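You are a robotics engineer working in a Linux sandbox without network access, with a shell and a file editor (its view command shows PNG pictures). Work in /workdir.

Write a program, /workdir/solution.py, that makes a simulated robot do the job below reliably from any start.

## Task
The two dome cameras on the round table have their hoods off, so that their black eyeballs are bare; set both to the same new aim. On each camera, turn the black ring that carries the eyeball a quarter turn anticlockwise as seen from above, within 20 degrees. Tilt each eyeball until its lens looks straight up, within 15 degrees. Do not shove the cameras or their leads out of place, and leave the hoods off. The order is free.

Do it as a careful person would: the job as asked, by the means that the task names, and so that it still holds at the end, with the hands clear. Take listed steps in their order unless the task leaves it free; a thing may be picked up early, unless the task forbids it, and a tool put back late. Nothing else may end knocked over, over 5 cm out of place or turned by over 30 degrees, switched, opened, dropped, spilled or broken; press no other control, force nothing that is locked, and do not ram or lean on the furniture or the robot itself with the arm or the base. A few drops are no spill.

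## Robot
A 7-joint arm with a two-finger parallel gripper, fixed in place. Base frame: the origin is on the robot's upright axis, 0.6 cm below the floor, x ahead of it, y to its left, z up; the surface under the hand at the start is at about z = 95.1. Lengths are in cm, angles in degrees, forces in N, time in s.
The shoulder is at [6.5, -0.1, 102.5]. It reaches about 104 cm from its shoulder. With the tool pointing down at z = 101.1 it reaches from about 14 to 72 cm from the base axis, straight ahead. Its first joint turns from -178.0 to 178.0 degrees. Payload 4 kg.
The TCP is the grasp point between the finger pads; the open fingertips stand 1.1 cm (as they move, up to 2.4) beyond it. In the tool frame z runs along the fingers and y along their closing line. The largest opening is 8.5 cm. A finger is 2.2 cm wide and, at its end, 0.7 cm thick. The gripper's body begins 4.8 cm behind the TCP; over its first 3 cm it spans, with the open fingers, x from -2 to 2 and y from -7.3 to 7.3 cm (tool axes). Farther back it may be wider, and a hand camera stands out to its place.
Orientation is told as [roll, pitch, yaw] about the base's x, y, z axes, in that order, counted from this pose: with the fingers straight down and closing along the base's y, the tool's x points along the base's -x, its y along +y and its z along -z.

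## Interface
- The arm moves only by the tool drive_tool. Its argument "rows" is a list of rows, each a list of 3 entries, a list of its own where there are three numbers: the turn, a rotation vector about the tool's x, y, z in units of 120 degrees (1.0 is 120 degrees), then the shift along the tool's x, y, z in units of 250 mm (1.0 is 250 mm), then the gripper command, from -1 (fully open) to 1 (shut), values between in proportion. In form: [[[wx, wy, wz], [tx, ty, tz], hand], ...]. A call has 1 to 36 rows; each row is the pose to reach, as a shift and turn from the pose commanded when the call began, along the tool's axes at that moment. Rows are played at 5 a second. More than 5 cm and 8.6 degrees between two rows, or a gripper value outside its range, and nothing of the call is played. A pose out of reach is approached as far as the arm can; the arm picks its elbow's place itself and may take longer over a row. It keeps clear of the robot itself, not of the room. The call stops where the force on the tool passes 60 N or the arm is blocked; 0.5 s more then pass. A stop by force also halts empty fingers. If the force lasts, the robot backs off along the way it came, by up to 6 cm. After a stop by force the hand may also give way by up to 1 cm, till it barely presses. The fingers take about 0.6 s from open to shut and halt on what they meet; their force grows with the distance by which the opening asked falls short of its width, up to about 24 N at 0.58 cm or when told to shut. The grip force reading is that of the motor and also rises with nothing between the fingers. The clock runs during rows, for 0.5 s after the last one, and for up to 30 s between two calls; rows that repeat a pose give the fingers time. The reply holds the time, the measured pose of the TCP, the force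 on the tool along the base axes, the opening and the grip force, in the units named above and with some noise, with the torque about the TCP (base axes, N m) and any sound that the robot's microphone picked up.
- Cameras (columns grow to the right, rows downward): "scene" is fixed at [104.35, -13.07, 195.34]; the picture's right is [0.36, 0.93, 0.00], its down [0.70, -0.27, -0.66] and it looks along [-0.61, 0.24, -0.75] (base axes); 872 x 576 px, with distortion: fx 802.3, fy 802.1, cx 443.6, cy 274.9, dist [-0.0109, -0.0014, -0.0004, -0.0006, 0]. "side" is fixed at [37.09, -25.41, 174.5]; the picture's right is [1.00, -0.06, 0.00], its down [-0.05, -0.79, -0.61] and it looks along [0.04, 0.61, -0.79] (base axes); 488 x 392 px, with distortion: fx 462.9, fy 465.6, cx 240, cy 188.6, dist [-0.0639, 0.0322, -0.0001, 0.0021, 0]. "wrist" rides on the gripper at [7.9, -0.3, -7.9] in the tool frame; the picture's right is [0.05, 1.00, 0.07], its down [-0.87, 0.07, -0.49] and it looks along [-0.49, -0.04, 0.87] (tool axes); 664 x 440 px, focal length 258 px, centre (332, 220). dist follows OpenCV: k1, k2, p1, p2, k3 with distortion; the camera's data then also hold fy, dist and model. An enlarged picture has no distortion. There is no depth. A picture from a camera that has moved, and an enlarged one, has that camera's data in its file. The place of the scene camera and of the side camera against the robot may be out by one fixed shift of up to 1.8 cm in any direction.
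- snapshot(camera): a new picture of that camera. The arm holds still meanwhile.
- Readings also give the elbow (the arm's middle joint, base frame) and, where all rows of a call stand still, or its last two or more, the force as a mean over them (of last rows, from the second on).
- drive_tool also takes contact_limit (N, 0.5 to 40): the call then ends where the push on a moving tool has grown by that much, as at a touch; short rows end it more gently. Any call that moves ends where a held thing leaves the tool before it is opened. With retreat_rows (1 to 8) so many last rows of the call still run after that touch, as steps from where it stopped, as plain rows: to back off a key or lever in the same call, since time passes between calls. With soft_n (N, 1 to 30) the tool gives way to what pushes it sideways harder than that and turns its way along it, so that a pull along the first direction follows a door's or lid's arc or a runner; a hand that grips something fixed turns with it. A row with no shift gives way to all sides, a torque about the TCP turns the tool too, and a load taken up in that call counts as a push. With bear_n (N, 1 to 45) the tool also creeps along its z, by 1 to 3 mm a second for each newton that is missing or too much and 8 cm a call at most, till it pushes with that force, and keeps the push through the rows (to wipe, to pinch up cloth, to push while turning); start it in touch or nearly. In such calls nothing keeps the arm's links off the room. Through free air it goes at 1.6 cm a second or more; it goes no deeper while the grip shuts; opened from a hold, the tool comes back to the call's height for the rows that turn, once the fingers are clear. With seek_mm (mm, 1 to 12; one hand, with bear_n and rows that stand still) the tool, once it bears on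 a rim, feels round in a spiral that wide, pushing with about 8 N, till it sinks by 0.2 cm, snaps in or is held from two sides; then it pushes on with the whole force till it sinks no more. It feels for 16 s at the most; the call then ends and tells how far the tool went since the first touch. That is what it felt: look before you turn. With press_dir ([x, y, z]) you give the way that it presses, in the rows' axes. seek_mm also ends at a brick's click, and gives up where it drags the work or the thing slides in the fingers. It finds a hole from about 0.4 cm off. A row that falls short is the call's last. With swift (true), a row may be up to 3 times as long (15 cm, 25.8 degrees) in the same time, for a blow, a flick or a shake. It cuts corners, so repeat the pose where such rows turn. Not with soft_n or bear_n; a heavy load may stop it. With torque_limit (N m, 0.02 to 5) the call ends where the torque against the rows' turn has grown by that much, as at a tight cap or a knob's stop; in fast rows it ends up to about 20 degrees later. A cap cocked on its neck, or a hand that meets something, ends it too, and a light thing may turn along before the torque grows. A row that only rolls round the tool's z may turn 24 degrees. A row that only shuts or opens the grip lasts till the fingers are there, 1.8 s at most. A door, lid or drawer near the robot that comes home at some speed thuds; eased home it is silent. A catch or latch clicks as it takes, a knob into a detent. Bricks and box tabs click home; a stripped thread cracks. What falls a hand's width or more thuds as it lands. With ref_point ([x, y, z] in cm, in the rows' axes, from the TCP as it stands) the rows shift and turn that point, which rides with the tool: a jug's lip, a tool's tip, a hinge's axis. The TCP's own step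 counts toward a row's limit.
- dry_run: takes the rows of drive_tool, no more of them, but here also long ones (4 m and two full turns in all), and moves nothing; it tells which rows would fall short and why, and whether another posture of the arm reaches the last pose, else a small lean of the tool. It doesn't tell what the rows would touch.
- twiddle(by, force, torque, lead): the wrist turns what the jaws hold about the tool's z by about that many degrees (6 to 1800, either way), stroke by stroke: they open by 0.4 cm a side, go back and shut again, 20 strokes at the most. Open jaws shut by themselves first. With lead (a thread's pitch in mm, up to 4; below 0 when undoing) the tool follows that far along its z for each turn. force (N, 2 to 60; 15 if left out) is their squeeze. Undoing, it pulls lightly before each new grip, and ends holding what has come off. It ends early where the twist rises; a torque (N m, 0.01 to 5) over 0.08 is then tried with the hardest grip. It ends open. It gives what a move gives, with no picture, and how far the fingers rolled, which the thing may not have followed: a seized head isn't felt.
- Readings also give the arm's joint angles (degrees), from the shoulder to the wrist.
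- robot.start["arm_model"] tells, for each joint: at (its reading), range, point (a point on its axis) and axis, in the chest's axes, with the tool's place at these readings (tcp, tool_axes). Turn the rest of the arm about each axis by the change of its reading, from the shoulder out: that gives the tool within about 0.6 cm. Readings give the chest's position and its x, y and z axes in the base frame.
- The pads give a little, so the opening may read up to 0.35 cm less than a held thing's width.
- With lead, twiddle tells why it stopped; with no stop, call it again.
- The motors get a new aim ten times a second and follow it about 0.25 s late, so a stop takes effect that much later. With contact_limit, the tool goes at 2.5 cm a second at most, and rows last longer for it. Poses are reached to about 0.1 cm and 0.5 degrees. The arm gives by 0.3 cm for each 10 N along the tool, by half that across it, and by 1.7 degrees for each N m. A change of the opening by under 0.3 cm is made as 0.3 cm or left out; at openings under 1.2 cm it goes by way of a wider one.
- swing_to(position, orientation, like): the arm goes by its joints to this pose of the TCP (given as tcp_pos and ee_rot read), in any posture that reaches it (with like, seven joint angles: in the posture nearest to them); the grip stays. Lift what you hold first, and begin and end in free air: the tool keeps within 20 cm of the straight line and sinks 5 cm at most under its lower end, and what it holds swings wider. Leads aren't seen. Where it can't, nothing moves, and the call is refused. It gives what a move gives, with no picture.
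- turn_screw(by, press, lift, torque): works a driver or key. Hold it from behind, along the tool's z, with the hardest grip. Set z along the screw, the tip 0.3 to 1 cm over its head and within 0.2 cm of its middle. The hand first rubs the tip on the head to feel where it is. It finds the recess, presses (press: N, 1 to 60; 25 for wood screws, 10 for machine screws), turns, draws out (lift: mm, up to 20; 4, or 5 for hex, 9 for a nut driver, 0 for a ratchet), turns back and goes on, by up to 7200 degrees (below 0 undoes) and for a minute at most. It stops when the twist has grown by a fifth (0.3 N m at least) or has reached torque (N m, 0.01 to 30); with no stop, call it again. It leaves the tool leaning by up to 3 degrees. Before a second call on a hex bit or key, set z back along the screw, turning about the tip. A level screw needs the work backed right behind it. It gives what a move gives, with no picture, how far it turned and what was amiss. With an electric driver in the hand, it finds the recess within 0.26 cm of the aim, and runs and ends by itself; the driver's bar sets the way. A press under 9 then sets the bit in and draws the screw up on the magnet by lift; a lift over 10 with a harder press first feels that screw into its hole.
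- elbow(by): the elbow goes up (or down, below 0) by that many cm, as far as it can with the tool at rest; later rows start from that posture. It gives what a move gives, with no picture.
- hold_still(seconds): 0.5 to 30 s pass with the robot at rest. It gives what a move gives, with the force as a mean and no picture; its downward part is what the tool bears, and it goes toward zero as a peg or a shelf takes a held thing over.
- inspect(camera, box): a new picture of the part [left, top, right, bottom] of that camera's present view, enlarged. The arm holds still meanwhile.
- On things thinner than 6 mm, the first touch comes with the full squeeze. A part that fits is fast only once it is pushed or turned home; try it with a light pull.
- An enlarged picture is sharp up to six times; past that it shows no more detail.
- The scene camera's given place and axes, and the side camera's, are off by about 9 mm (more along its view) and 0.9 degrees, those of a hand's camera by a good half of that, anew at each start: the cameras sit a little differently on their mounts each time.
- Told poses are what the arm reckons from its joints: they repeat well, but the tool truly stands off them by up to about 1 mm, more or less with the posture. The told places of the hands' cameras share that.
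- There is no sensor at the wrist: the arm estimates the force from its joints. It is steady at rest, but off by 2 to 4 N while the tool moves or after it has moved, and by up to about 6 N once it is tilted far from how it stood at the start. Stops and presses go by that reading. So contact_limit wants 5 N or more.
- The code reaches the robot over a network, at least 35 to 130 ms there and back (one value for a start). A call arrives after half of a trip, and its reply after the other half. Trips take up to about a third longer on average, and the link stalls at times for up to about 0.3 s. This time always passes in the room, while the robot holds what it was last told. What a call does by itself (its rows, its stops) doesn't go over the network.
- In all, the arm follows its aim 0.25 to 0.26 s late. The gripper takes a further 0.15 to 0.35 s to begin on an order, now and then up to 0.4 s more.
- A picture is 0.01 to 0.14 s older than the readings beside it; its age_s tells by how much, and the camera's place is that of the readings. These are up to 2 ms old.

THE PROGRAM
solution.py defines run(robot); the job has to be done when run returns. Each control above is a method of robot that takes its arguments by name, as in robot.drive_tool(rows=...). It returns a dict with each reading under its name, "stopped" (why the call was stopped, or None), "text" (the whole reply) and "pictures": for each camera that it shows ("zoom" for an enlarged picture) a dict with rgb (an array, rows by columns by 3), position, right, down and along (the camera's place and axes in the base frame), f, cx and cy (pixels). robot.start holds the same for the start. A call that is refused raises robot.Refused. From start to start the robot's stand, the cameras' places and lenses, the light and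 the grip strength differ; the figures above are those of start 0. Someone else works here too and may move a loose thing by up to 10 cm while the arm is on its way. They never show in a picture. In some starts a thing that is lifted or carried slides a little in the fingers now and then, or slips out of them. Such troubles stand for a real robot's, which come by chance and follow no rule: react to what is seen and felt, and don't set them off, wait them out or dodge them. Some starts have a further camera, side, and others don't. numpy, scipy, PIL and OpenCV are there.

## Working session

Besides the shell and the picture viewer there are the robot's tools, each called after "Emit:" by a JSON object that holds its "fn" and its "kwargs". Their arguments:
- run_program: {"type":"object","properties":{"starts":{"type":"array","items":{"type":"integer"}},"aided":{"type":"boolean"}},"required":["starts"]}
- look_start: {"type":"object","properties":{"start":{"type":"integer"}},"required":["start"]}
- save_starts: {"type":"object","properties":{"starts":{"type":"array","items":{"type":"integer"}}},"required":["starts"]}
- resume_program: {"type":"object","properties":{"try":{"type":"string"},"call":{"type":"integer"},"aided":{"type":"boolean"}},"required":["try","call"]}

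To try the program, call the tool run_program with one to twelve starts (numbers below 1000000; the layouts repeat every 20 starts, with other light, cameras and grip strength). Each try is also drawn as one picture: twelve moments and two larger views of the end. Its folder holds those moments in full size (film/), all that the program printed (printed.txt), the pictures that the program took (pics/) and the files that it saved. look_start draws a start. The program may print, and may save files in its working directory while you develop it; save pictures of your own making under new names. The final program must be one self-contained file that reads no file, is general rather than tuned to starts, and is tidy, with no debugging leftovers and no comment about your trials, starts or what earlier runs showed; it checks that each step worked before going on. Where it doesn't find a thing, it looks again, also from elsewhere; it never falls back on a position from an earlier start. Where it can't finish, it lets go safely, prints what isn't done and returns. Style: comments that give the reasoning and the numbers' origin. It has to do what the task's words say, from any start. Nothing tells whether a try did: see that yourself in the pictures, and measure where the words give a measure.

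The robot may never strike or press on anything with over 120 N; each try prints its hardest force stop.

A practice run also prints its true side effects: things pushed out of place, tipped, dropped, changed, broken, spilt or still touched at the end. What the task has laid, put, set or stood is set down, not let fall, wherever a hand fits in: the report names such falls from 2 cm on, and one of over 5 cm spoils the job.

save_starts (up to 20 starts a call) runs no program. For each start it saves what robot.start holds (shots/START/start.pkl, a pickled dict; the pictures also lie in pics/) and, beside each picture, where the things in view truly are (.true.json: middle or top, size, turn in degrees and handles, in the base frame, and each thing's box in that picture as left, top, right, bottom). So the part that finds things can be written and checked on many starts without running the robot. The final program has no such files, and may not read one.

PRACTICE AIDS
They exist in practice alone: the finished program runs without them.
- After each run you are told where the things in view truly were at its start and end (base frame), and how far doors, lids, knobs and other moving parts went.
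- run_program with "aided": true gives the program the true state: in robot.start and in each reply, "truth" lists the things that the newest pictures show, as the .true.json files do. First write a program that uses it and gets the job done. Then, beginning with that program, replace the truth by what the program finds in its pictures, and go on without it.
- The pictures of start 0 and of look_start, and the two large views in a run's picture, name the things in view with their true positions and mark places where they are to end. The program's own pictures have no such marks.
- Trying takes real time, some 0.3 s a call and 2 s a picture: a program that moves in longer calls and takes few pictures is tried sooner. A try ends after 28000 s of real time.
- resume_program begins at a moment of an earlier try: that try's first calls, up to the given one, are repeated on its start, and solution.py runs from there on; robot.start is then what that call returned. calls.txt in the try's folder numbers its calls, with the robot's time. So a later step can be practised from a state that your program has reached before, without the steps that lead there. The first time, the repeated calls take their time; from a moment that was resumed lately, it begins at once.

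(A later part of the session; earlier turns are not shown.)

View /workdir/pics/all0.png

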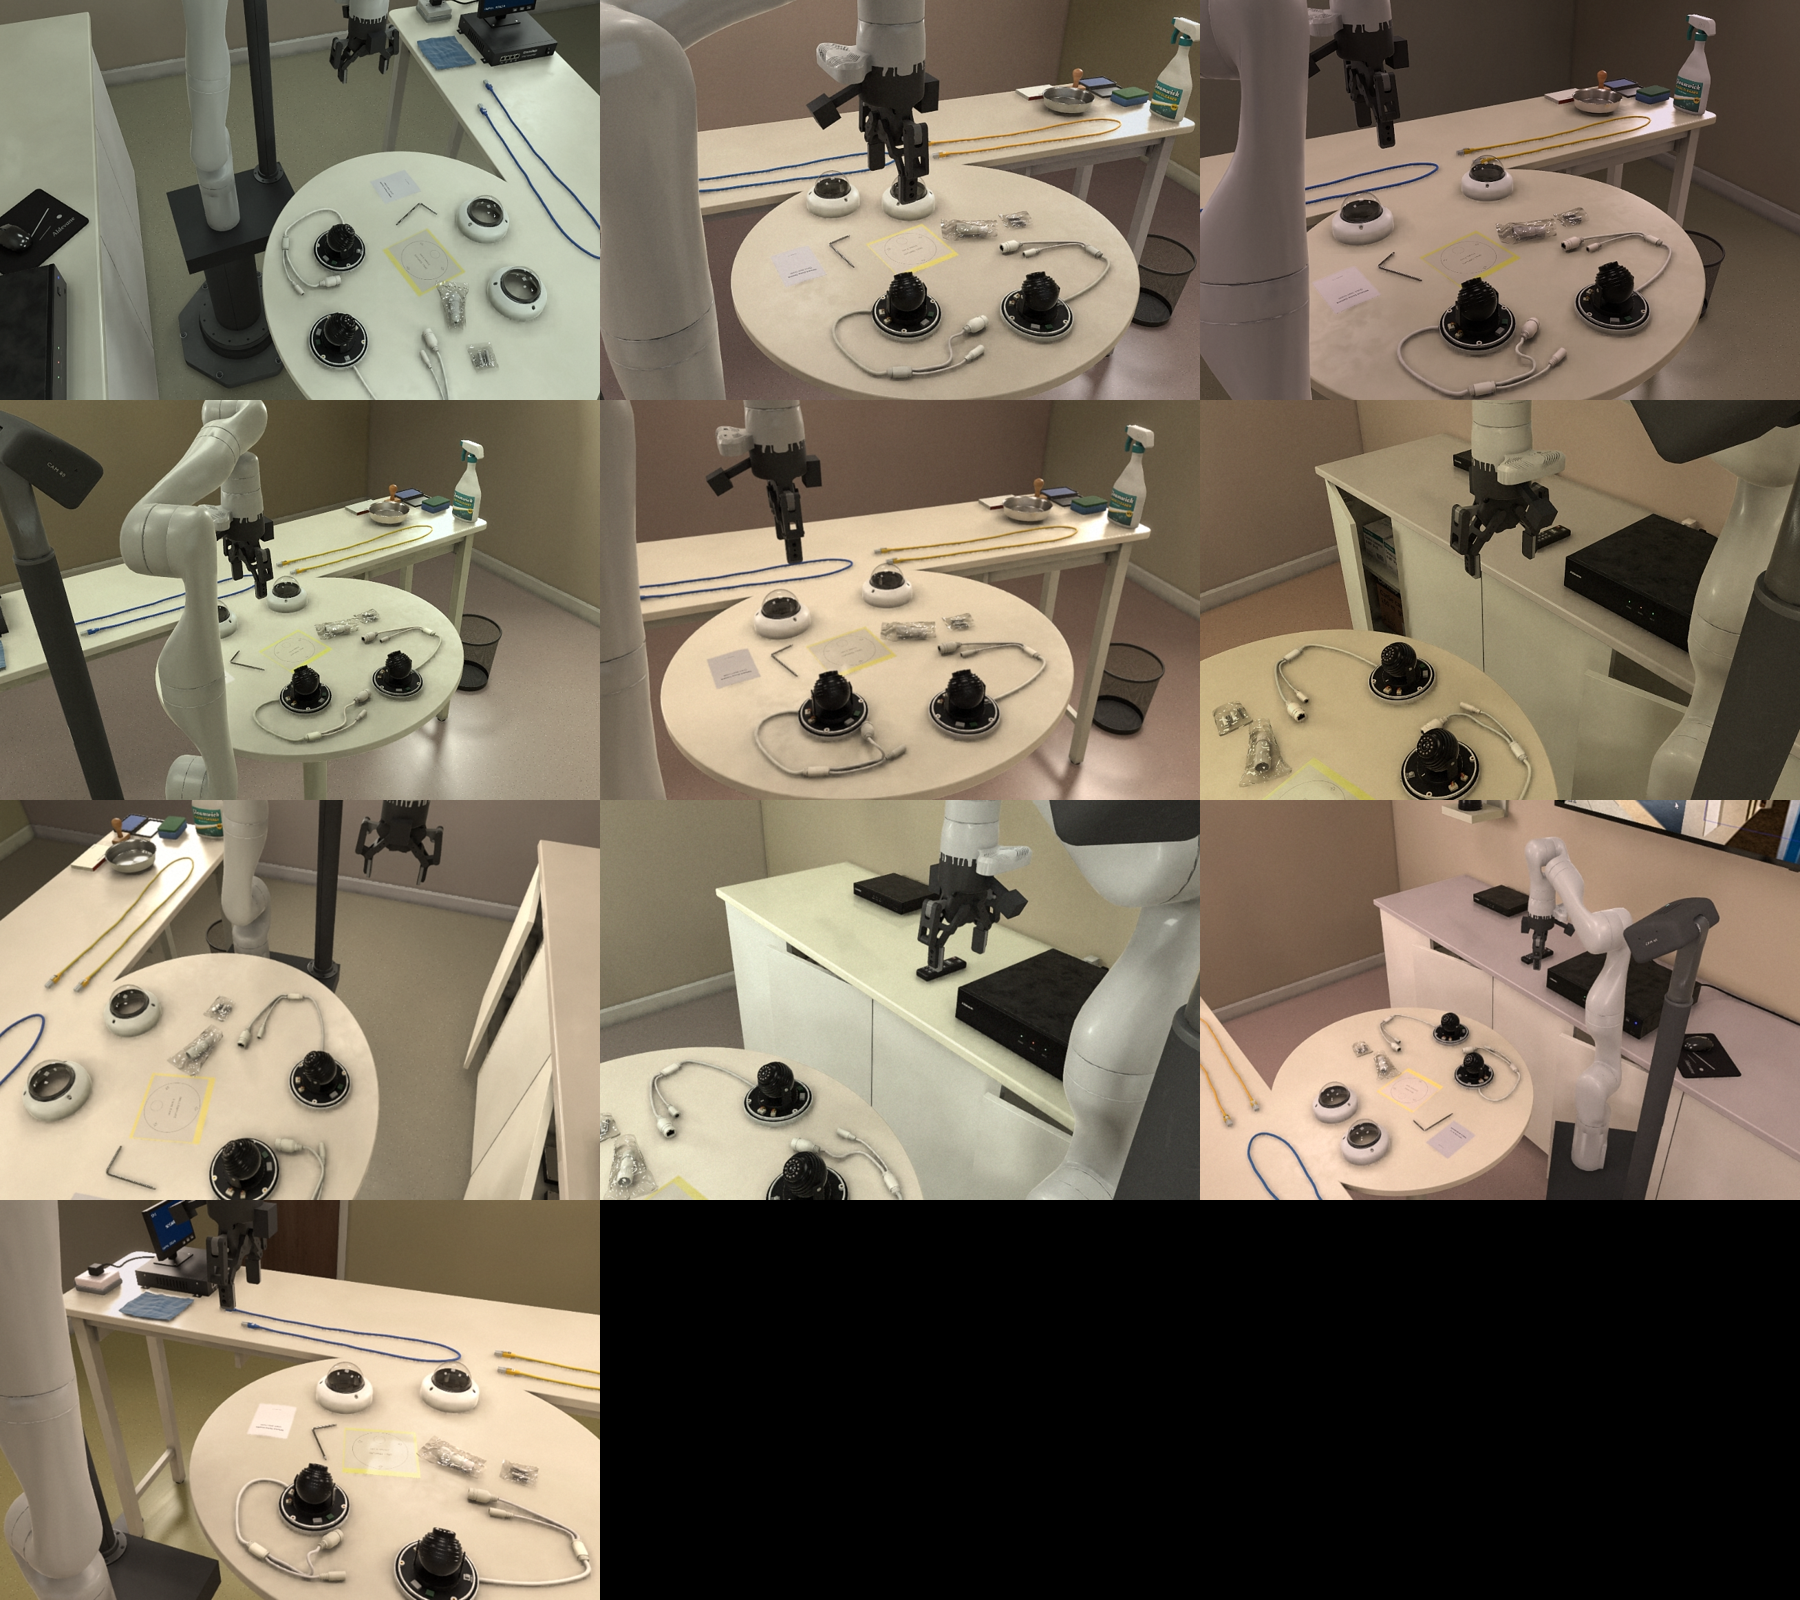

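View /workdir/pics/all1.png

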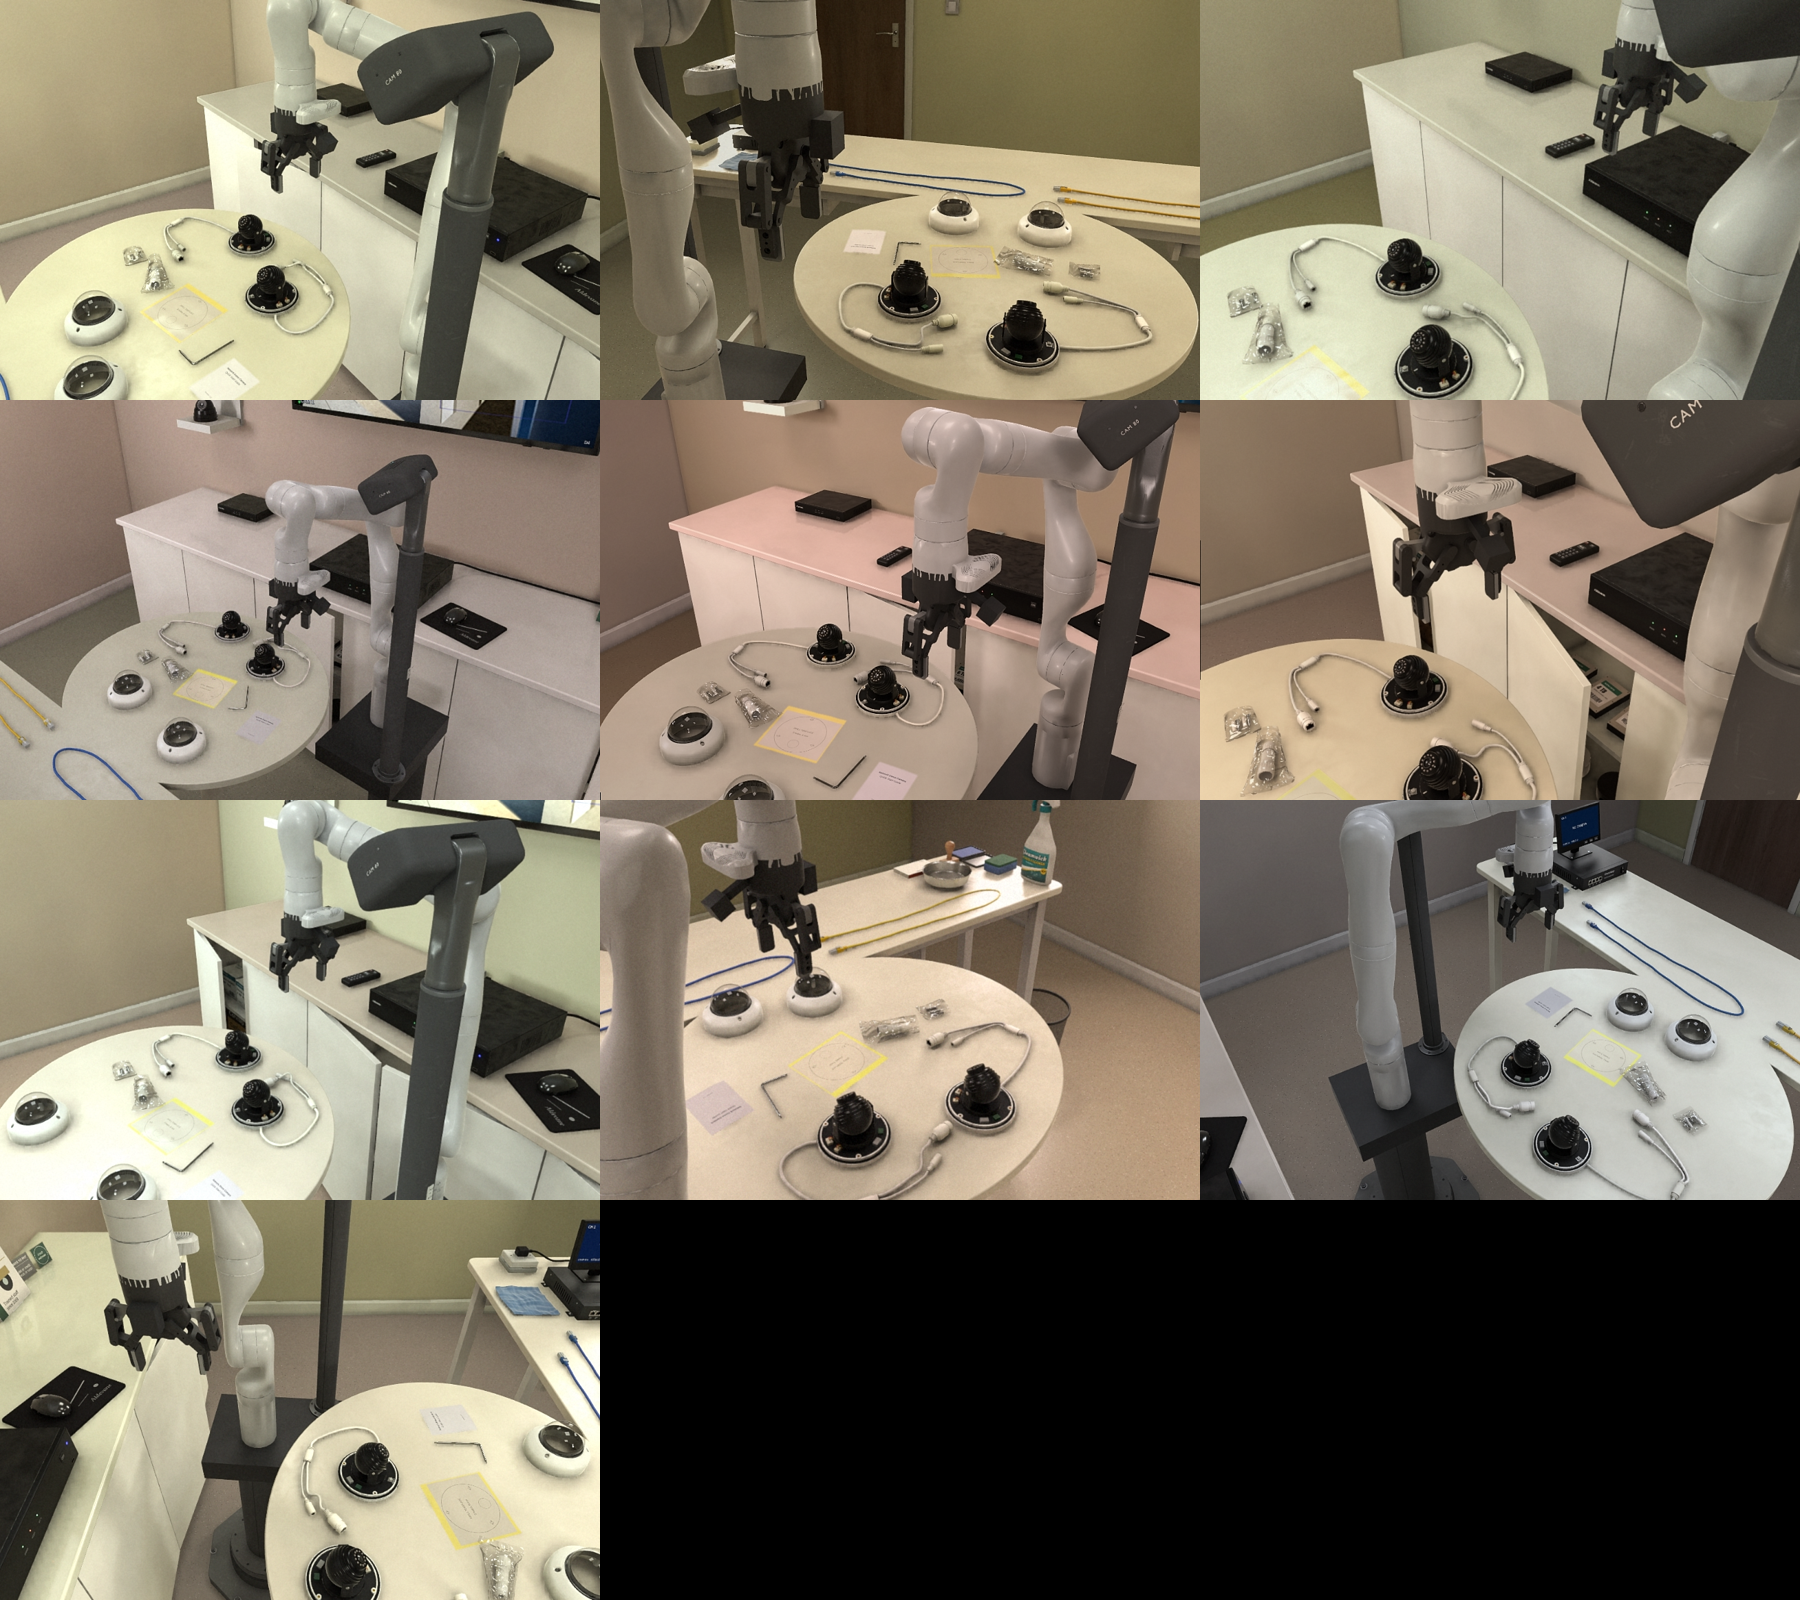

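```bash
cd /workdir; cat > lib_motion.py <<'E'
import numpy as np, cv2, pickle
from scipy.spatial.transform import Rotation as Rot
DOWN=np.diag([-1.,1.,-1.])
def rot(axis,deg):
    a=np.asarray(axis,float); return Rot.from_rotvec(a/np.linalg.norm(a)*np.radians(deg)).as_matrix()
Z=np.array([0,0,1.])
class Arm:
    def __init__(s,robot):
        s.r=robot; s.hand=-1; s.take(robot.start); s.cp,s.cR=s.p.copy(),s.R.copy()
    def take(s,o):
        s.o=o; s.p=np.array(o['tcp_pos'],float); s.R=Rot.from_euler('xyz',o['ee_rot'],degrees=True).as_matrix()@DOWN
        s.q=np.array(o['joint angles']); return o
    def rows(s,poses):
        out=[]
        for p,R,h in poses:
            out.append([(Rot.from_matrix(s.cR.T@R).as_rotvec(degrees=True)/120).tolist(),(s.cR.T@(p-s.cp)/25).tolist(),float(h)])
        return out
    def play(s,poses,**k):
        for i in range(0,len(poses),36):
            part=poses[i:i+36]
            o=s.take(s.r.drive_tool(rows=s.rows(part),**k))
            s.hand=part[-1][2]
            if o['stopped'] or 'soft_n' in k or 'bear_n' in k:
                s.cp,s.cR=s.p.copy(),s.R.copy()
                if o['stopped']: print('STOP',o['stopped']); break
            else: s.cp,s.cR=part[-1][0].copy(),part[-1][1].copy()
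        return o
    def line(s,p,R,h=None,step=4,turn=8):
        h=s.hand if h is None else h
        w=Rot.from_matrix(R@s.cR.T).as_rotvec()
        n=int(max(1,np.ceil(np.linalg.norm(p-s.cp)/step),np.ceil(np.degrees(np.linalg.norm(w))/turn)))
        return [(s.cp+(p-s.cp)*i/n,Rot.from_rotvec(w*i/n).as_matrix()@s.cR,h) for i in range(1,n+1)]
    def move(s,p,R,h=None,step=4,turn=8,**k):
        return s.play(s.line(np.array(p,float),R,h,step,turn),**k)
    def say(s,t):
        o=s.o; print(t,'t',o['t'],o['tcp_pos'],o['ee_rot'],'F',o['ft_force'],'T',o['ft_torque'],'w',o['grip_width'],o['grasp_force'],'q',o['joint angles'],'err',np.round(s.p-s.cp,2))
def project(c,P):
    d=np.asarray(P,float)-c['position']; z=d@c['along']
    return np.stack([c['cx']+c['f']*(d@c['right'])/z,c['cy']+c.get('fy',c['f'])*(d@c['down'])/z],-1)
def zoom(robot,cam,name,P,r):
    u=project(cam,P); h=cam['f']*r/((np.asarray(P)-cam['position'])@cam['along'])
    return robot.inspect(camera=name,box=[int(u[0]-h),int(u[1]-h),int(u[0]+h),int(u[1]+h)])
def truth(o,name):
    for t in o.get('truth',[]) if not isinstance(o.get('truth'),dict) else o['truth']['things']:
        if t['name']==name: return t
E
cat lib_motion.py > solution.py; cat >> solution.py <<'E'
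def run(robot):
    a=Arm(robot)
    print(type(robot.start['truth']))
    e=truth(robot.start,'second dome camera eyeball'); P=np.array(e['pivot'])
    w=robot.start['pictures']['wrist']
    cpos=a.R.T@(w['position']-a.p); cal=a.R.T@w['along']; cdn=a.R.T@w['down']
    for name in ('scene','side'):
        o=zoom(robot,robot.start['pictures'][name],name,P-[0,0,1],8); print(o['text'],{k:v if k!='rgb' else v.shape for k,v in o['pictures']['zoom'].items()})
    for yaw,pitch,d in ((0,0,20),(0,-35,20),(0,-55,22),(60,-40,20),(90,-40,20),(135,-20,20)):
        R=rot(Z,yaw)@rot([0,1,0],pitch)@DOWN
        v=np.array([-0.15,0,1.]); v/=np.linalg.norm(v)
        p=P-R@(cpos+v*d)
        o=a.move(p,R); a.say('look')
        print(o['text'], list(o['pictures']))
        if 'wrist' not in o['pictures']: o=robot.snapshot(camera='wrist')
        o=zoom(robot,o['pictures']['wrist'],'wrist',P-[0,0,1],6)
E
```

```text
(no output)
```

Emit:
{"fn": "run_program", "kwargs": {"starts": [0], "aided": true}}

```text
start 0: the program ran to its end; ended at 14 s after 20 calls; force stops 0; side effects: none; picture: runs/002_start0/film.png
truly, at the start (base frame, cm): second dome camera eyeball middle [41.2, 18.8, 100.1], turned to 40.0 degrees (shut 0.0, open 75.0); second dome camera pan ring middle [41.2, 18.8, 97.0], turned to 0.0 degrees (shut -175.0, open 175.0); first dome camera eyeball middle [60.4, 10.4, 100.1], turned to 40.0 degrees (shut 0.0, open 75.0); first dome camera pan ring middle [60.4, 10.4, 97.0], turned to 0.0 degrees (shut -175.0, open 175.0); quick start guide middle [28.7, 38.8, 95.2], its own corners [[32.2, 43.9, 95.2], [24.6, 43.5, 95.2], [25.1, 33.7, 95.2], [32.7, 34.1, 95.2]], 100% lying open; second dome camera lens barrel middle [41.4, 20.5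, 102.1], turned to -124.4 degrees (shut -175.0, open 175.0); second camera lead middle [31.3, 17.3, 95.5]; star key middle [39.4, 38.8, 95.3], turned -65.0 degrees; second dome camera middle [41.2, 18.8, 95.9], turned 175.0 degrees; second camera lead splitter middle [35.2, 8.5, 95.7], turned 69.0 degrees; second dome camera hood middle [45.7, 52.0, 99.0], turned -140.0 degrees; drill template middle [49.9, 34.7, 95.2], its own corners [[55.6, 41.7, 95.2], [42.5, 39.8, 95.2], [44.2, 27.8, 95.2], [57.3, 29.6, 95.2]], 100% lying open; second camera power tail middle [40.9, 6.6, 95.6]; second camera network tail middle [43.1, 8.6, 95.8]; second camera network socket middle [48.0, 13.7, 96.2], turned 173.0 degrees
truly, at the end (base frame, cm): second dome camera eyeball middle [41.2, 18.8, 100.1], turned to 40.0 degrees (shut 0.0, open 75.0); second dome camera pan ring middle [41.2, 18.8, 97.0], turned to 0.0 degrees (shut -175.0, open 175.0); first dome camera eyeball middle [60.4, 10.4, 100.1], turned to 40.0 degrees (shut 0.0, open 75.0); first dome camera pan ring middle [60.4, 10.4, 97.0], turned to 0.0 degrees (shut -175.0, open 175.0); second dome camera lens barrel middle [41.4, 20.5, 102.1], turned to -124.4 degrees (shut -175.0, open 175.0); second dome camera middle [41.2, 18.8, 95.9], turned 175.0 degrees; second camera network socket middle [48.0, 13.7, 96.2], turned 173.0 degrees; second camera network tail middle [43.1, 8.6, 95.8]; second camera lead splitter middle [35.2, 8.5, 95.7], turned 69.0 degrees; second camera power tail middle [40.9, 6.6, 95.6]; second camera power socket middle [46.8, 7.1, 95.6], turned 106.0 degrees; second camera lead middle [31.3, 17.3, 95.5]; first dome camera lens barrel middle [60.5, 12.1, 102.1], turned to 9.0 degrees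 (shut -175.0, open 175.0); first dome camera middle [60.4, 10.4, 95.9], turned 175.0 degrees; drill template middle [49.9, 34.7, 95.2], its own corners [[55.6, 41.7, 95.2], [42.5, 39.8, 95.2], [44.2, 27.8, 95.2], [57.3, 29.6, 95.2]], 100% lying open; first dome camera reset button middle [64.5, 10.4, 96.5], slid to -0.0 (shut 0.0, open 0.1)
truly, parts that move: second dome camera eyeball turns from 0 (shut) to 75 (open) degrees: 40 at the start, 40 to 40 on the way, 40 at the end; second dome camera pan ring turns from -175 (shut) to 175 (open) degrees: 0 at the start, 0 to 0 on the way, 0 at the end; first dome camera eyeball turns from 0 (shut) to 75 (open) degrees: 40 at the start, 40 to 40 on the way, 40 at the end; first dome camera pan ring turns from -175 (shut) to 175 (open) degrees: 0 at the start, 0 to 0 on the way, 0 at the end; second dome camera lens barrel turns from -175 (shut) to 175 (open) degrees: -124.4 at the start, -124.4 to -124.4 on the way, -124.4 at the end; second dome camera reset button slides from 0 (shut) to 1 (open) mm: -0 at the start, -0 to -0 on the way, -0 at the end; first dome camera lens barrel turns from -175 (shut) to 175 (open) degrees: 9 at the start, 9 to 9 on the way, 9 at the end; first dome camera reset button slides from 0 (shut) to 1 (open) mm: -0 at the start, -0 to -0 on the way, -0 at the end
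t 7.5 [32.49, 19.1, 111.79] [-0.1, -55.1, 0.2] F [0.9, -1.2, 2.9] T [0.18, 0.26, 0.01] w 8.53 0.1 q [41.6, -14.8, -33.3, 128.0, 53.8, 60.3, 78.4] err [ 0.   -0.02  0.02]
t: 7.5
tcp_pos: [32.49, 19.1, 111.79]
ee_rot: [-0.1, -55.1, 0.2]
ft_force: [0.9, -1.2, 2.9]
ft_torque: [0.18, 0.26, 0.01]
grip_width: 8.53
grasp_force: 0.1
joint angles: [41.6, -14.8, -33.3, 128.0, 53.8, 60.3, 78.4]
elbow: [-1.9, -7.79, 143.09]
joints allow a turn about the tool's z of: [160.0, -100.0]
chest position: [0.0, 0.01, 102.48]
chest axes: [[1.0, 0.0, 0.0], [0.0, 1.0, 0.0], [0.0, 0.0, 1.0]] []
look t 10.9 [38.93, 15.6, 112.32] [0.0, -40.2, 60.1] F [-1.8, -0.6, 0.7] T [0.09, -0.37, 0.02] w 8.53 0.0 q [113.5, -54.1, 45.3, 115.8, 45.0, 65.6, 167.3] err [-0.04  0.02  0.02]
t: 10.9
tcp_pos: [38.93, 15.6, 112.32]
ee_rot: [0.0, -40.2, 60.1]
ft_force: [-1.8, -0.6, 0.7]
ft_torque: [0.09, -0.37, 0.02]
grip_width: 8.53
grasp_force: 0.0
joint angles: [113.5, -54.1, 45.3, 115.8, 45.0, 65.6, 167.3]
elbow: [20.18, -30.7, 127.49]
joints allow a turn about the tool's z of: [360.0, -40.0]
chest position: [0.0, 0.01, 102.48]
chest axes: [[1.0, 0.0, 0.0], [0.0, 1.0, 0.0], [0.0, 0.0, 1.0]] []
look t 12.8 [40.8, 14.95, 112.26] [0.1, -40.2, 89.9] F [-3.0, 1.2, -0.5] T [-0.06, -0.53, 0.03] w 8.53 0.0 q [153.2, -83.4, 21.3, 99.2, 60.7, 113.5, 175.2] err [-0.08  0.05 -0.04]
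t: 12.8
tcp_pos: [40.8, 14.95, 112.26]
ee_rot: [0.1, -40.2, 89.9]
ft_force: [-3.0, 1.2, -0.5]
ft_torque: [-0.06, -0.53, 0.03]
grip_width: 8.53
grasp_force: 0.0
joint angles: [153.2, -83.4, 21.3, 99.2, 60.7, 113.5, 175.2]
elbow: [43.51, -18.28, 107.5]
joints allow a turn about the tool's z of: [360.0, 0.0]
chest position: [0.0, 0.01, 102.48]
chest axes: [[1.0, 0.0001, 0.0], [-0.0001, 1.0, 0.0], [0.0, 0.0, 1.0]] []
look t 13.9 [40.72, 15.15, 112.33] [-0.5, -39.1, 92.7] F [-1.6, 1.5, -0.5] T [-0.14, -0.49, -0.1] w 8.53 0.1 q [156.6, -83.6, 18.9, 97.9, 61.6, 117.6, 175.5] err [ 0.11 -3.79 -0.57]
t: 13.9
tcp_pos: [40.72, 15.15, 112.33]
ee_rot: [-0.5, -39.1, 92.7]
ft_force: [-1.6, 1.5, -0.5]
ft_torque: [-0.14, -0.49, -0.1]
grip_width: 8.53
grasp_force: 0.1
joint angles: [156.6, -83.6, 18.9, 97.9, 61.6, 117.6, 175.5]
elbow: [44.59, -16.11, 107.31]
out of reach, approached as far as the arm can: row 1 (row 1: joint 6, 7 at its end (1 is at the shoulder); short by 0.3 cm and 5.0 degrees)
joints allow a turn about the tool's z of: [360.0, 0.0]
chest position: [0.0, 0.01, 102.48]
chest axes: [[1.0, 0.0, 0.0], [0.0, 1.0, 0.0], [0.0, 0.0, 1.0]] []
```

```bash
cd /workdir; ls runs/002_start0 runs/002_start0/pics; cat runs/002_start0/calls.txt | cut -c1-150; head -40 runs/002_start0/printed.txt
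cat > sheet.py <<'E'
import sys
from PIL import Image
import numpy as np
out,cols,size,gam=sys.argv[1],int(sys.argv[2]),int(sys.argv[3]),float(sys.argv[4])
fs=sys.argv[5:]
ims=[Image.open(f).convert('RGB') for f in fs]
h=int(size*max(i.size[1]/i.size[0] for i in ims))
W=Image.new('RGB',(cols*size,h*((len(fs)+cols-1)//cols)))
for j,i in enumerate(ims):
    i=Image.fromarray((255*(np.asarray(i)/255.)**gam).astype('uint8'))
    W.paste(i.resize((size,int(size*i.size[1]/i.size[0])),Image.LANCZOS),((j%cols)*size,(j//cols)*h))
W.save(out)
E
python3 sheet.py pics/z.png 3 600 0.6 runs/002_start0/pics/*zoom*.png
```

```text
runs/002_start0:
calls.txt
film
film.png
pics
printed.txt
solution.py

runs/002_start0/pics:
000_scene.json
000_scene.png
000_side.json
000_side.png
000_wrist.json
000_wrist.png
001_zoom.json
001_zoom.png
002_zoom.json
002_zoom.png
004_wrist.json
004_wrist.png
005_zoom.json
005_zoom.png
008_wrist.json
008_wrist.png
009_zoom.json
009_zoom.png
011_wrist.json
011_wrist.png
012_zoom.json
012_zoom.png
014_wrist.json
014_wrist.png
016_zoom.json
016_zoom.png
018_wrist.json
018_wrist.png
019_zoom.json
019_zoom.png
021_wrist.json
021_wrist.png
022_zoom.json
022_zoom.png
1 0.1 s inspect
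2 0.2 s inspect
3 3.4 s drive_tool
4 3.5 s snapshot
5 3.6 s inspect
6 6.0 s drive_tool
7 6.1 s snapshot
8 6.2 s inspect
9 7.5 s drive_tool
10 7.6 s snapshot
11 7.8 s inspect
12 10.9 s drive_tool
13 11.0 s snapshot
14 11.1 s inspect
15 12.8 s drive_tool
16 13.0 s snapshot
17 13.1 s inspect
18 13.9 s drive_tool
19 14.0 s snapshot
20 14.1 s inspect
<class 'list'>
5.34 times; it has an f, cx and cy of its own {'position': array([104.35, -13.07, 195.34]), 'right': array([0.3618, 0.9323, 0.    ]), 'down': array([ 0.7034, -0.273 , -0.6563]), 'along': array([-0.6118,  0.2374, -0.7545]), 'f': 4280.9, 'cx': 193.5, 'cy': -69.9, 'age_s': 0.04, 'rgb': (577, 872, 3)}
4.61 times; it has an f, cx and cy of its own {'position': array([ 37.09, -25.41, 174.5 ]), 'right': array([ 0.998 , -0.0632,  0.    ]), 'down': array([-0.05  , -0.7895, -0.6117]), 'along': array([ 0.0387,  0.6105, -0.7911]), 'f': 2135.6, 'cx': 214.2, 'cy': -75.3, 'age_s': 0.05, 'rgb': (392, 488, 3)}
look t 3.4 [46.0, 19.27, 111.93] [0.0, -0.1, 0.0] F [-0.9, -1.6, 1.4] T [0.24, -0.18, -0.02] w 8.53 0.1 q [40.0, 18.1, 21.6, 72.0, -6.6, 91.0, 160.4] err [-0.06  0.15 -0.02]
t: 3.4
tcp_pos: [46.0, 19.27, 111.93]
ee_rot: [0.0, -0.1, 0.0]
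ft_force: [-0.9, -1.6, 1.4]
ft_torque: [0.24, -0.18, -0.02]
grip_width: 8.53
grasp_force: 0.1
joint angles: [40.0, 18.1, 21.6, 72.0, -6.6, 91.0, 160.4]
elbow: [16.59, 8.11, 142.39]
joints allow a turn about the tool's z of: [360.0, -20.0]
chest position: [0.0, 0.01, 102.48]
chest axes: [[1.0, 0.0, 0.0], [0.0, 1.0, 0.0], [0.0, 0.0, 1.0]] []
look t 6.0 [38.43, 19.17, 112.52] [-0.1, -35.0, 0.2] F [1.0, -0.1, 1.6] T [0.01, 0.19, 0.08] w 8.53 0.0 q [53.7, -9.2, 1.2, 110.5, 32.0, 59.8, 116.0] err [ 0.05  0.05 -0.08]
t: 6.0
tcp_pos: [38.43, 19.17, 112.52]
ee_rot: [-0.1, -35.0, 0.2]
ft_force: [1.0, -0.1, 1.6]
ft_torque: [0.01, 0.19, 0.08]
grip_width: 8.53
grasp_force: 0.0
joint angles: [53.7, -9.2, 1.2, 110.5, 32.0, 59.8, 116.0]
elbow: [2.5, -5.69, 144.0]
joints allow a turn about the tool's z of: [300.0, -60.0]
chest position: [0.0, 0.01, 102.48]
chest axes: [[1.0, 0.0, 0.0], [0.0, 1.0, 0.0], [0.0, 0.0, 1.0]] []
look t 7.5 [32.49, 19.1, 111.79] [-0.1, -55.1, 0.2] F [0.9, -1.2, 2.9] T [0.18, 0.26, 0.01] w 8.53 0.1 q [41.6, -14.8, -33.3, 128.0, 53.8, 60.3, 78.4] err [ 0.   -0.02  0.02]
t: 7.5
tcp_pos: [32.49, 19.1, 111.79]
ee_rot: [-0.1, -55.1, 0.2]
ft_force: [0.9, -1.2, 2.9]
ft_torque: [0.18, 0.26, 0.01]
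grip_width: 8.53
grasp_force: 0.1
joint angles: [41.6, -14.8, -33.3, 128.0, 53.8, 60.3, 78.4]
elbow: [-1.9, -7.79, 143.09]
joints allow a turn about the tool's z of: [160.0, -100.0]
```

View /workdir/pics/z.png

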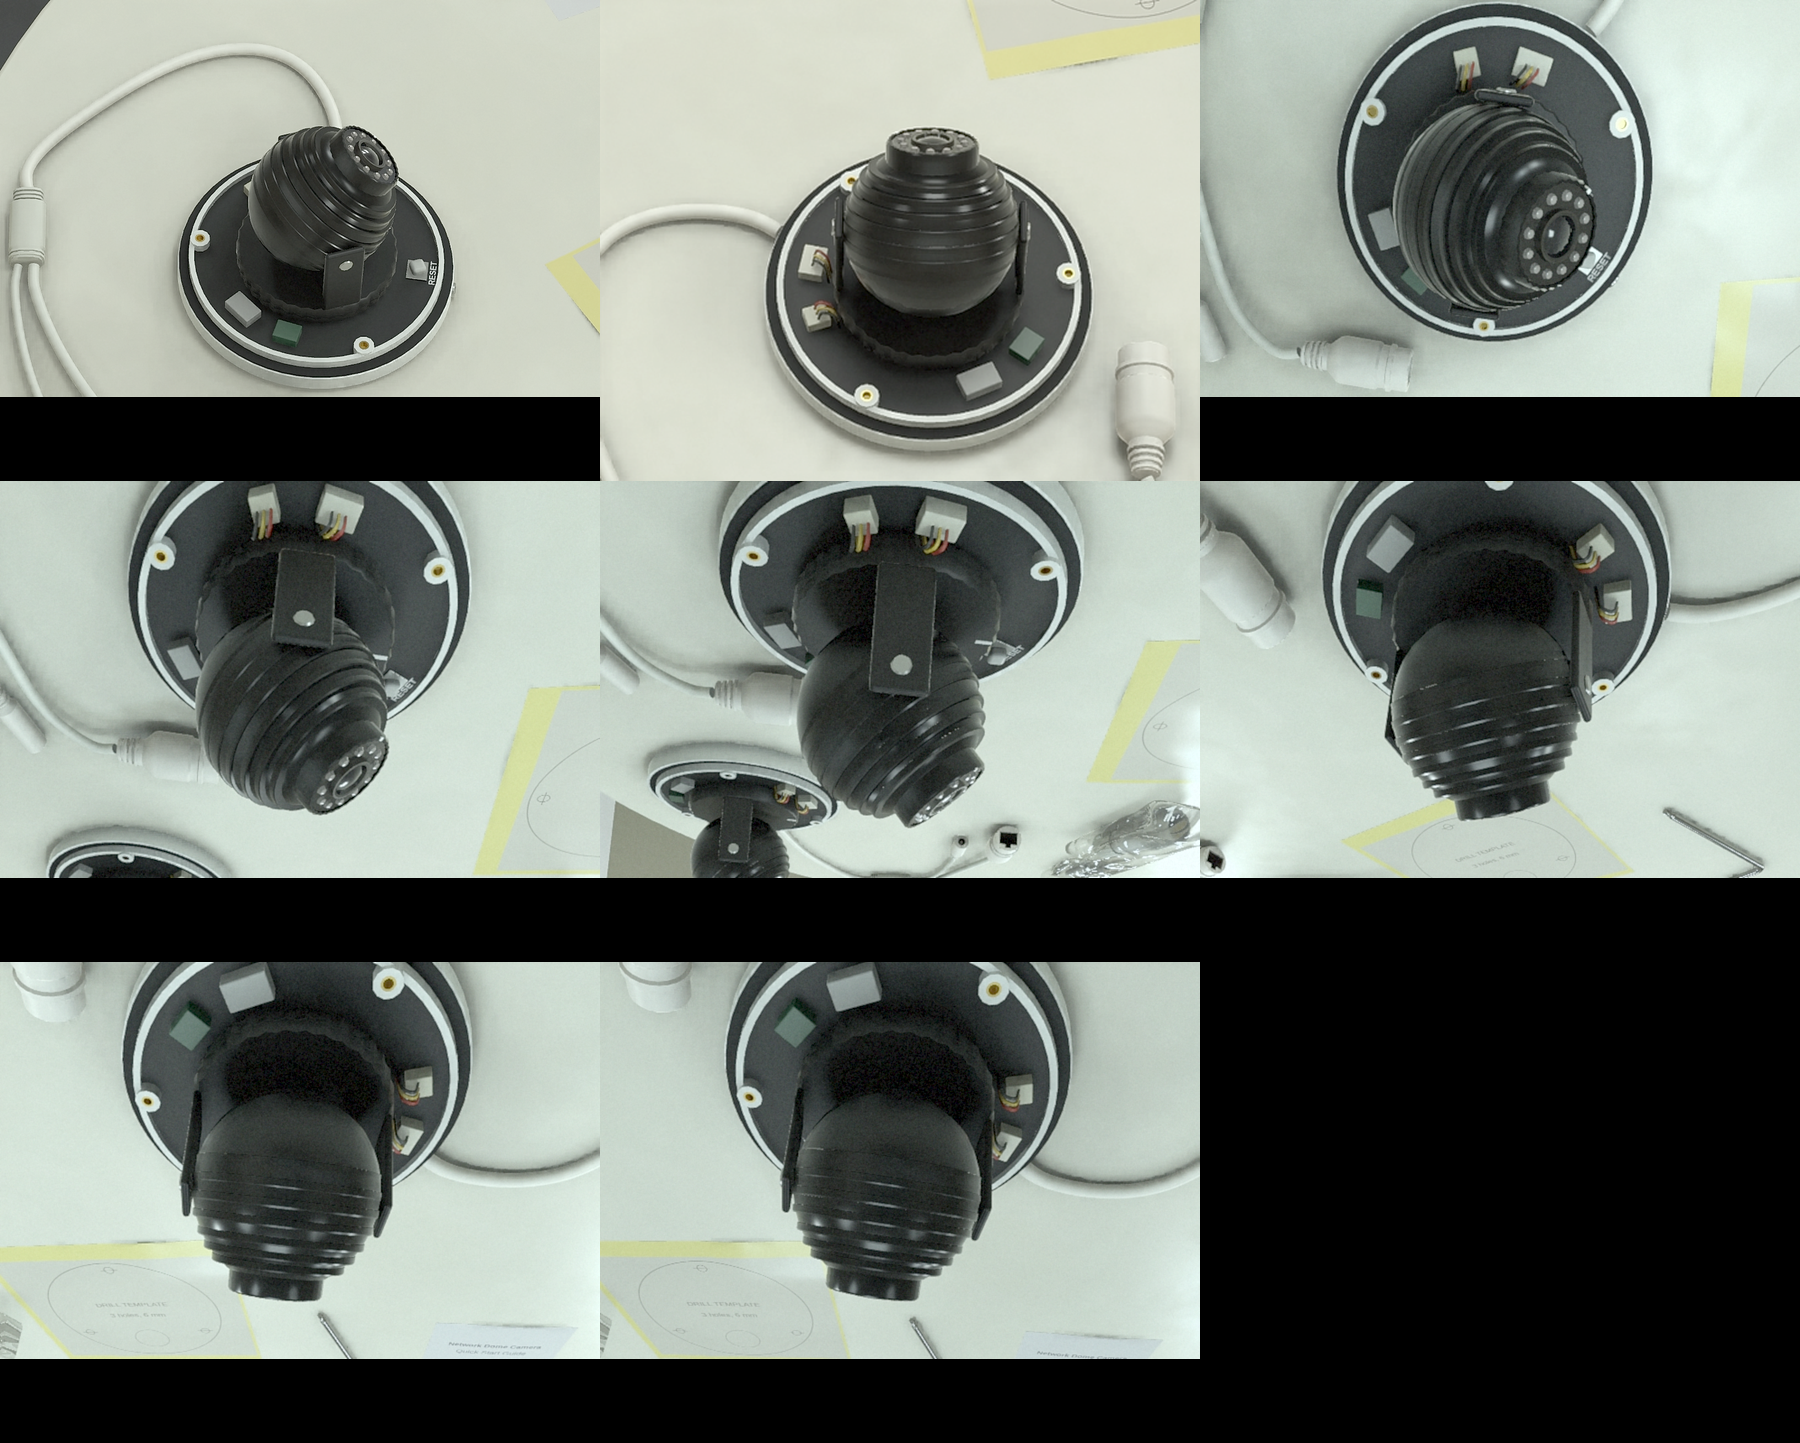

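```bash
cd /workdir; cat lib_motion.py > solution.py; cat >> solution.py <<'E'
def wrap(x): return (x+180)%360-180
def hand(w): return 1-2*w/8.5
def unit(az): return np.array([np.cos(np.radians(az)),np.sin(np.radians(az)),0])
def upright(h): return rot(Z,h-180)@DOWN
def swing(a,p,R):
    az=np.degrees(np.arctan2(p[1],p[0]-6)); h=np.degrees(np.arctan2(R[1,0],R[0,0]))
    o=a.take(a.r.swing_to(position=list(map(float,p)),orientation=Rot.from_matrix(R@DOWN).as_euler('xyz',degrees=True).tolist(),like=[az,20,0,70,0,90,wrap(h-az)]))
    a.cp,a.cR=np.array(p,float),R; a.say('swing')
def state(a,c):
    o=a.r.snapshot(camera='wrist')
    e=truth(o,c+' dome camera eyeball');r=truth(o,c+' dome camera pan ring');b=truth(o,c+' dome camera')
    print('   STATE',e and (e['pivot'],e['now'],e['axis']),r and r['now'],b and (b['yaw'],b['tilt']))
    return e
def run(robot):
    a=Arm(robot)
    for c in ('second','first'):
        e=truth(robot.start,c+' dome camera eyeball'); P=np.array(e['pivot'])
        az=np.degrees(np.arctan2(-e['axis'][0],e['axis'][1]))
        out=np.degrees(np.arctan2(P[1],P[0]-6))
        h=min((az+90,az-90),key=lambda h:abs(wrap(h+45-out)))
        R=upright(h)
        if c=='second': swing(a,[40,15,120],upright(20))
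        a.move(P+Z*7,R); a.say('over')
        a.move(P+Z*0.8,R,step=1); a.say('down')
        a.play([(a.cp,a.cR,hand(w)) for w in (7.5,7,6.6,6.2,5.8,5.4,5,5,5)]); a.say('grip'); state(a,c)
        for k in range(2):
            a.move(a.cp,rot(Z,45)@a.cR,turn=5); a.say('turn'); state(a,c)
        a.play([(a.cp,a.cR,hand(w)) for w in (6,7,8.5,8.5)]); a.say('open')
        a.move(P+Z*7,a.cR,step=2); e=state(a,c); P=np.array(e['pivot'])
        az=np.degrees(np.arctan2(-e['axis'][0],e['axis'][1])); ax=unit(az+90)
        h=min((az+90,az-90),key=lambda h:abs(wrap(h-out)))
        a.move(P+Z*7,upright(out))
        R=rot(ax,25)@upright(h)
        a.move(P-R[:,2]*8,R); a.say('over')
        a.move(P-R[:,2]*1.2,R,hand(7.5),step=1); a.say('down')
        a.play([(a.cp,a.cR,hand(w)) for w in (6.6,6.2,5.8,5.4,5,4.6,4.2,4.2,4.2)]); a.say('grip'); state(a,c)
        zoom(robot,robot.start['pictures']['side'],'side',P,8)
        for k in range(2):
            R=a.cR
            a.play([(P-(rot(ax,-t)@R)[:,2]*1.2,rot(ax,-t)@R,a.hand) for t in np.linspace(0,19,7)[1:]]); a.say('tilt'); state(a,c)
        a.play([(a.cp,a.cR,hand(w)) for w in (5.5,6.5,7.5,7.5)]); a.say('open')
        a.move(P-a.cR[:,2]*8,a.cR,step=2); state(a,c)
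        a.move(P+Z*10,upright(out),-1)
E
```

```text
(no output)
```

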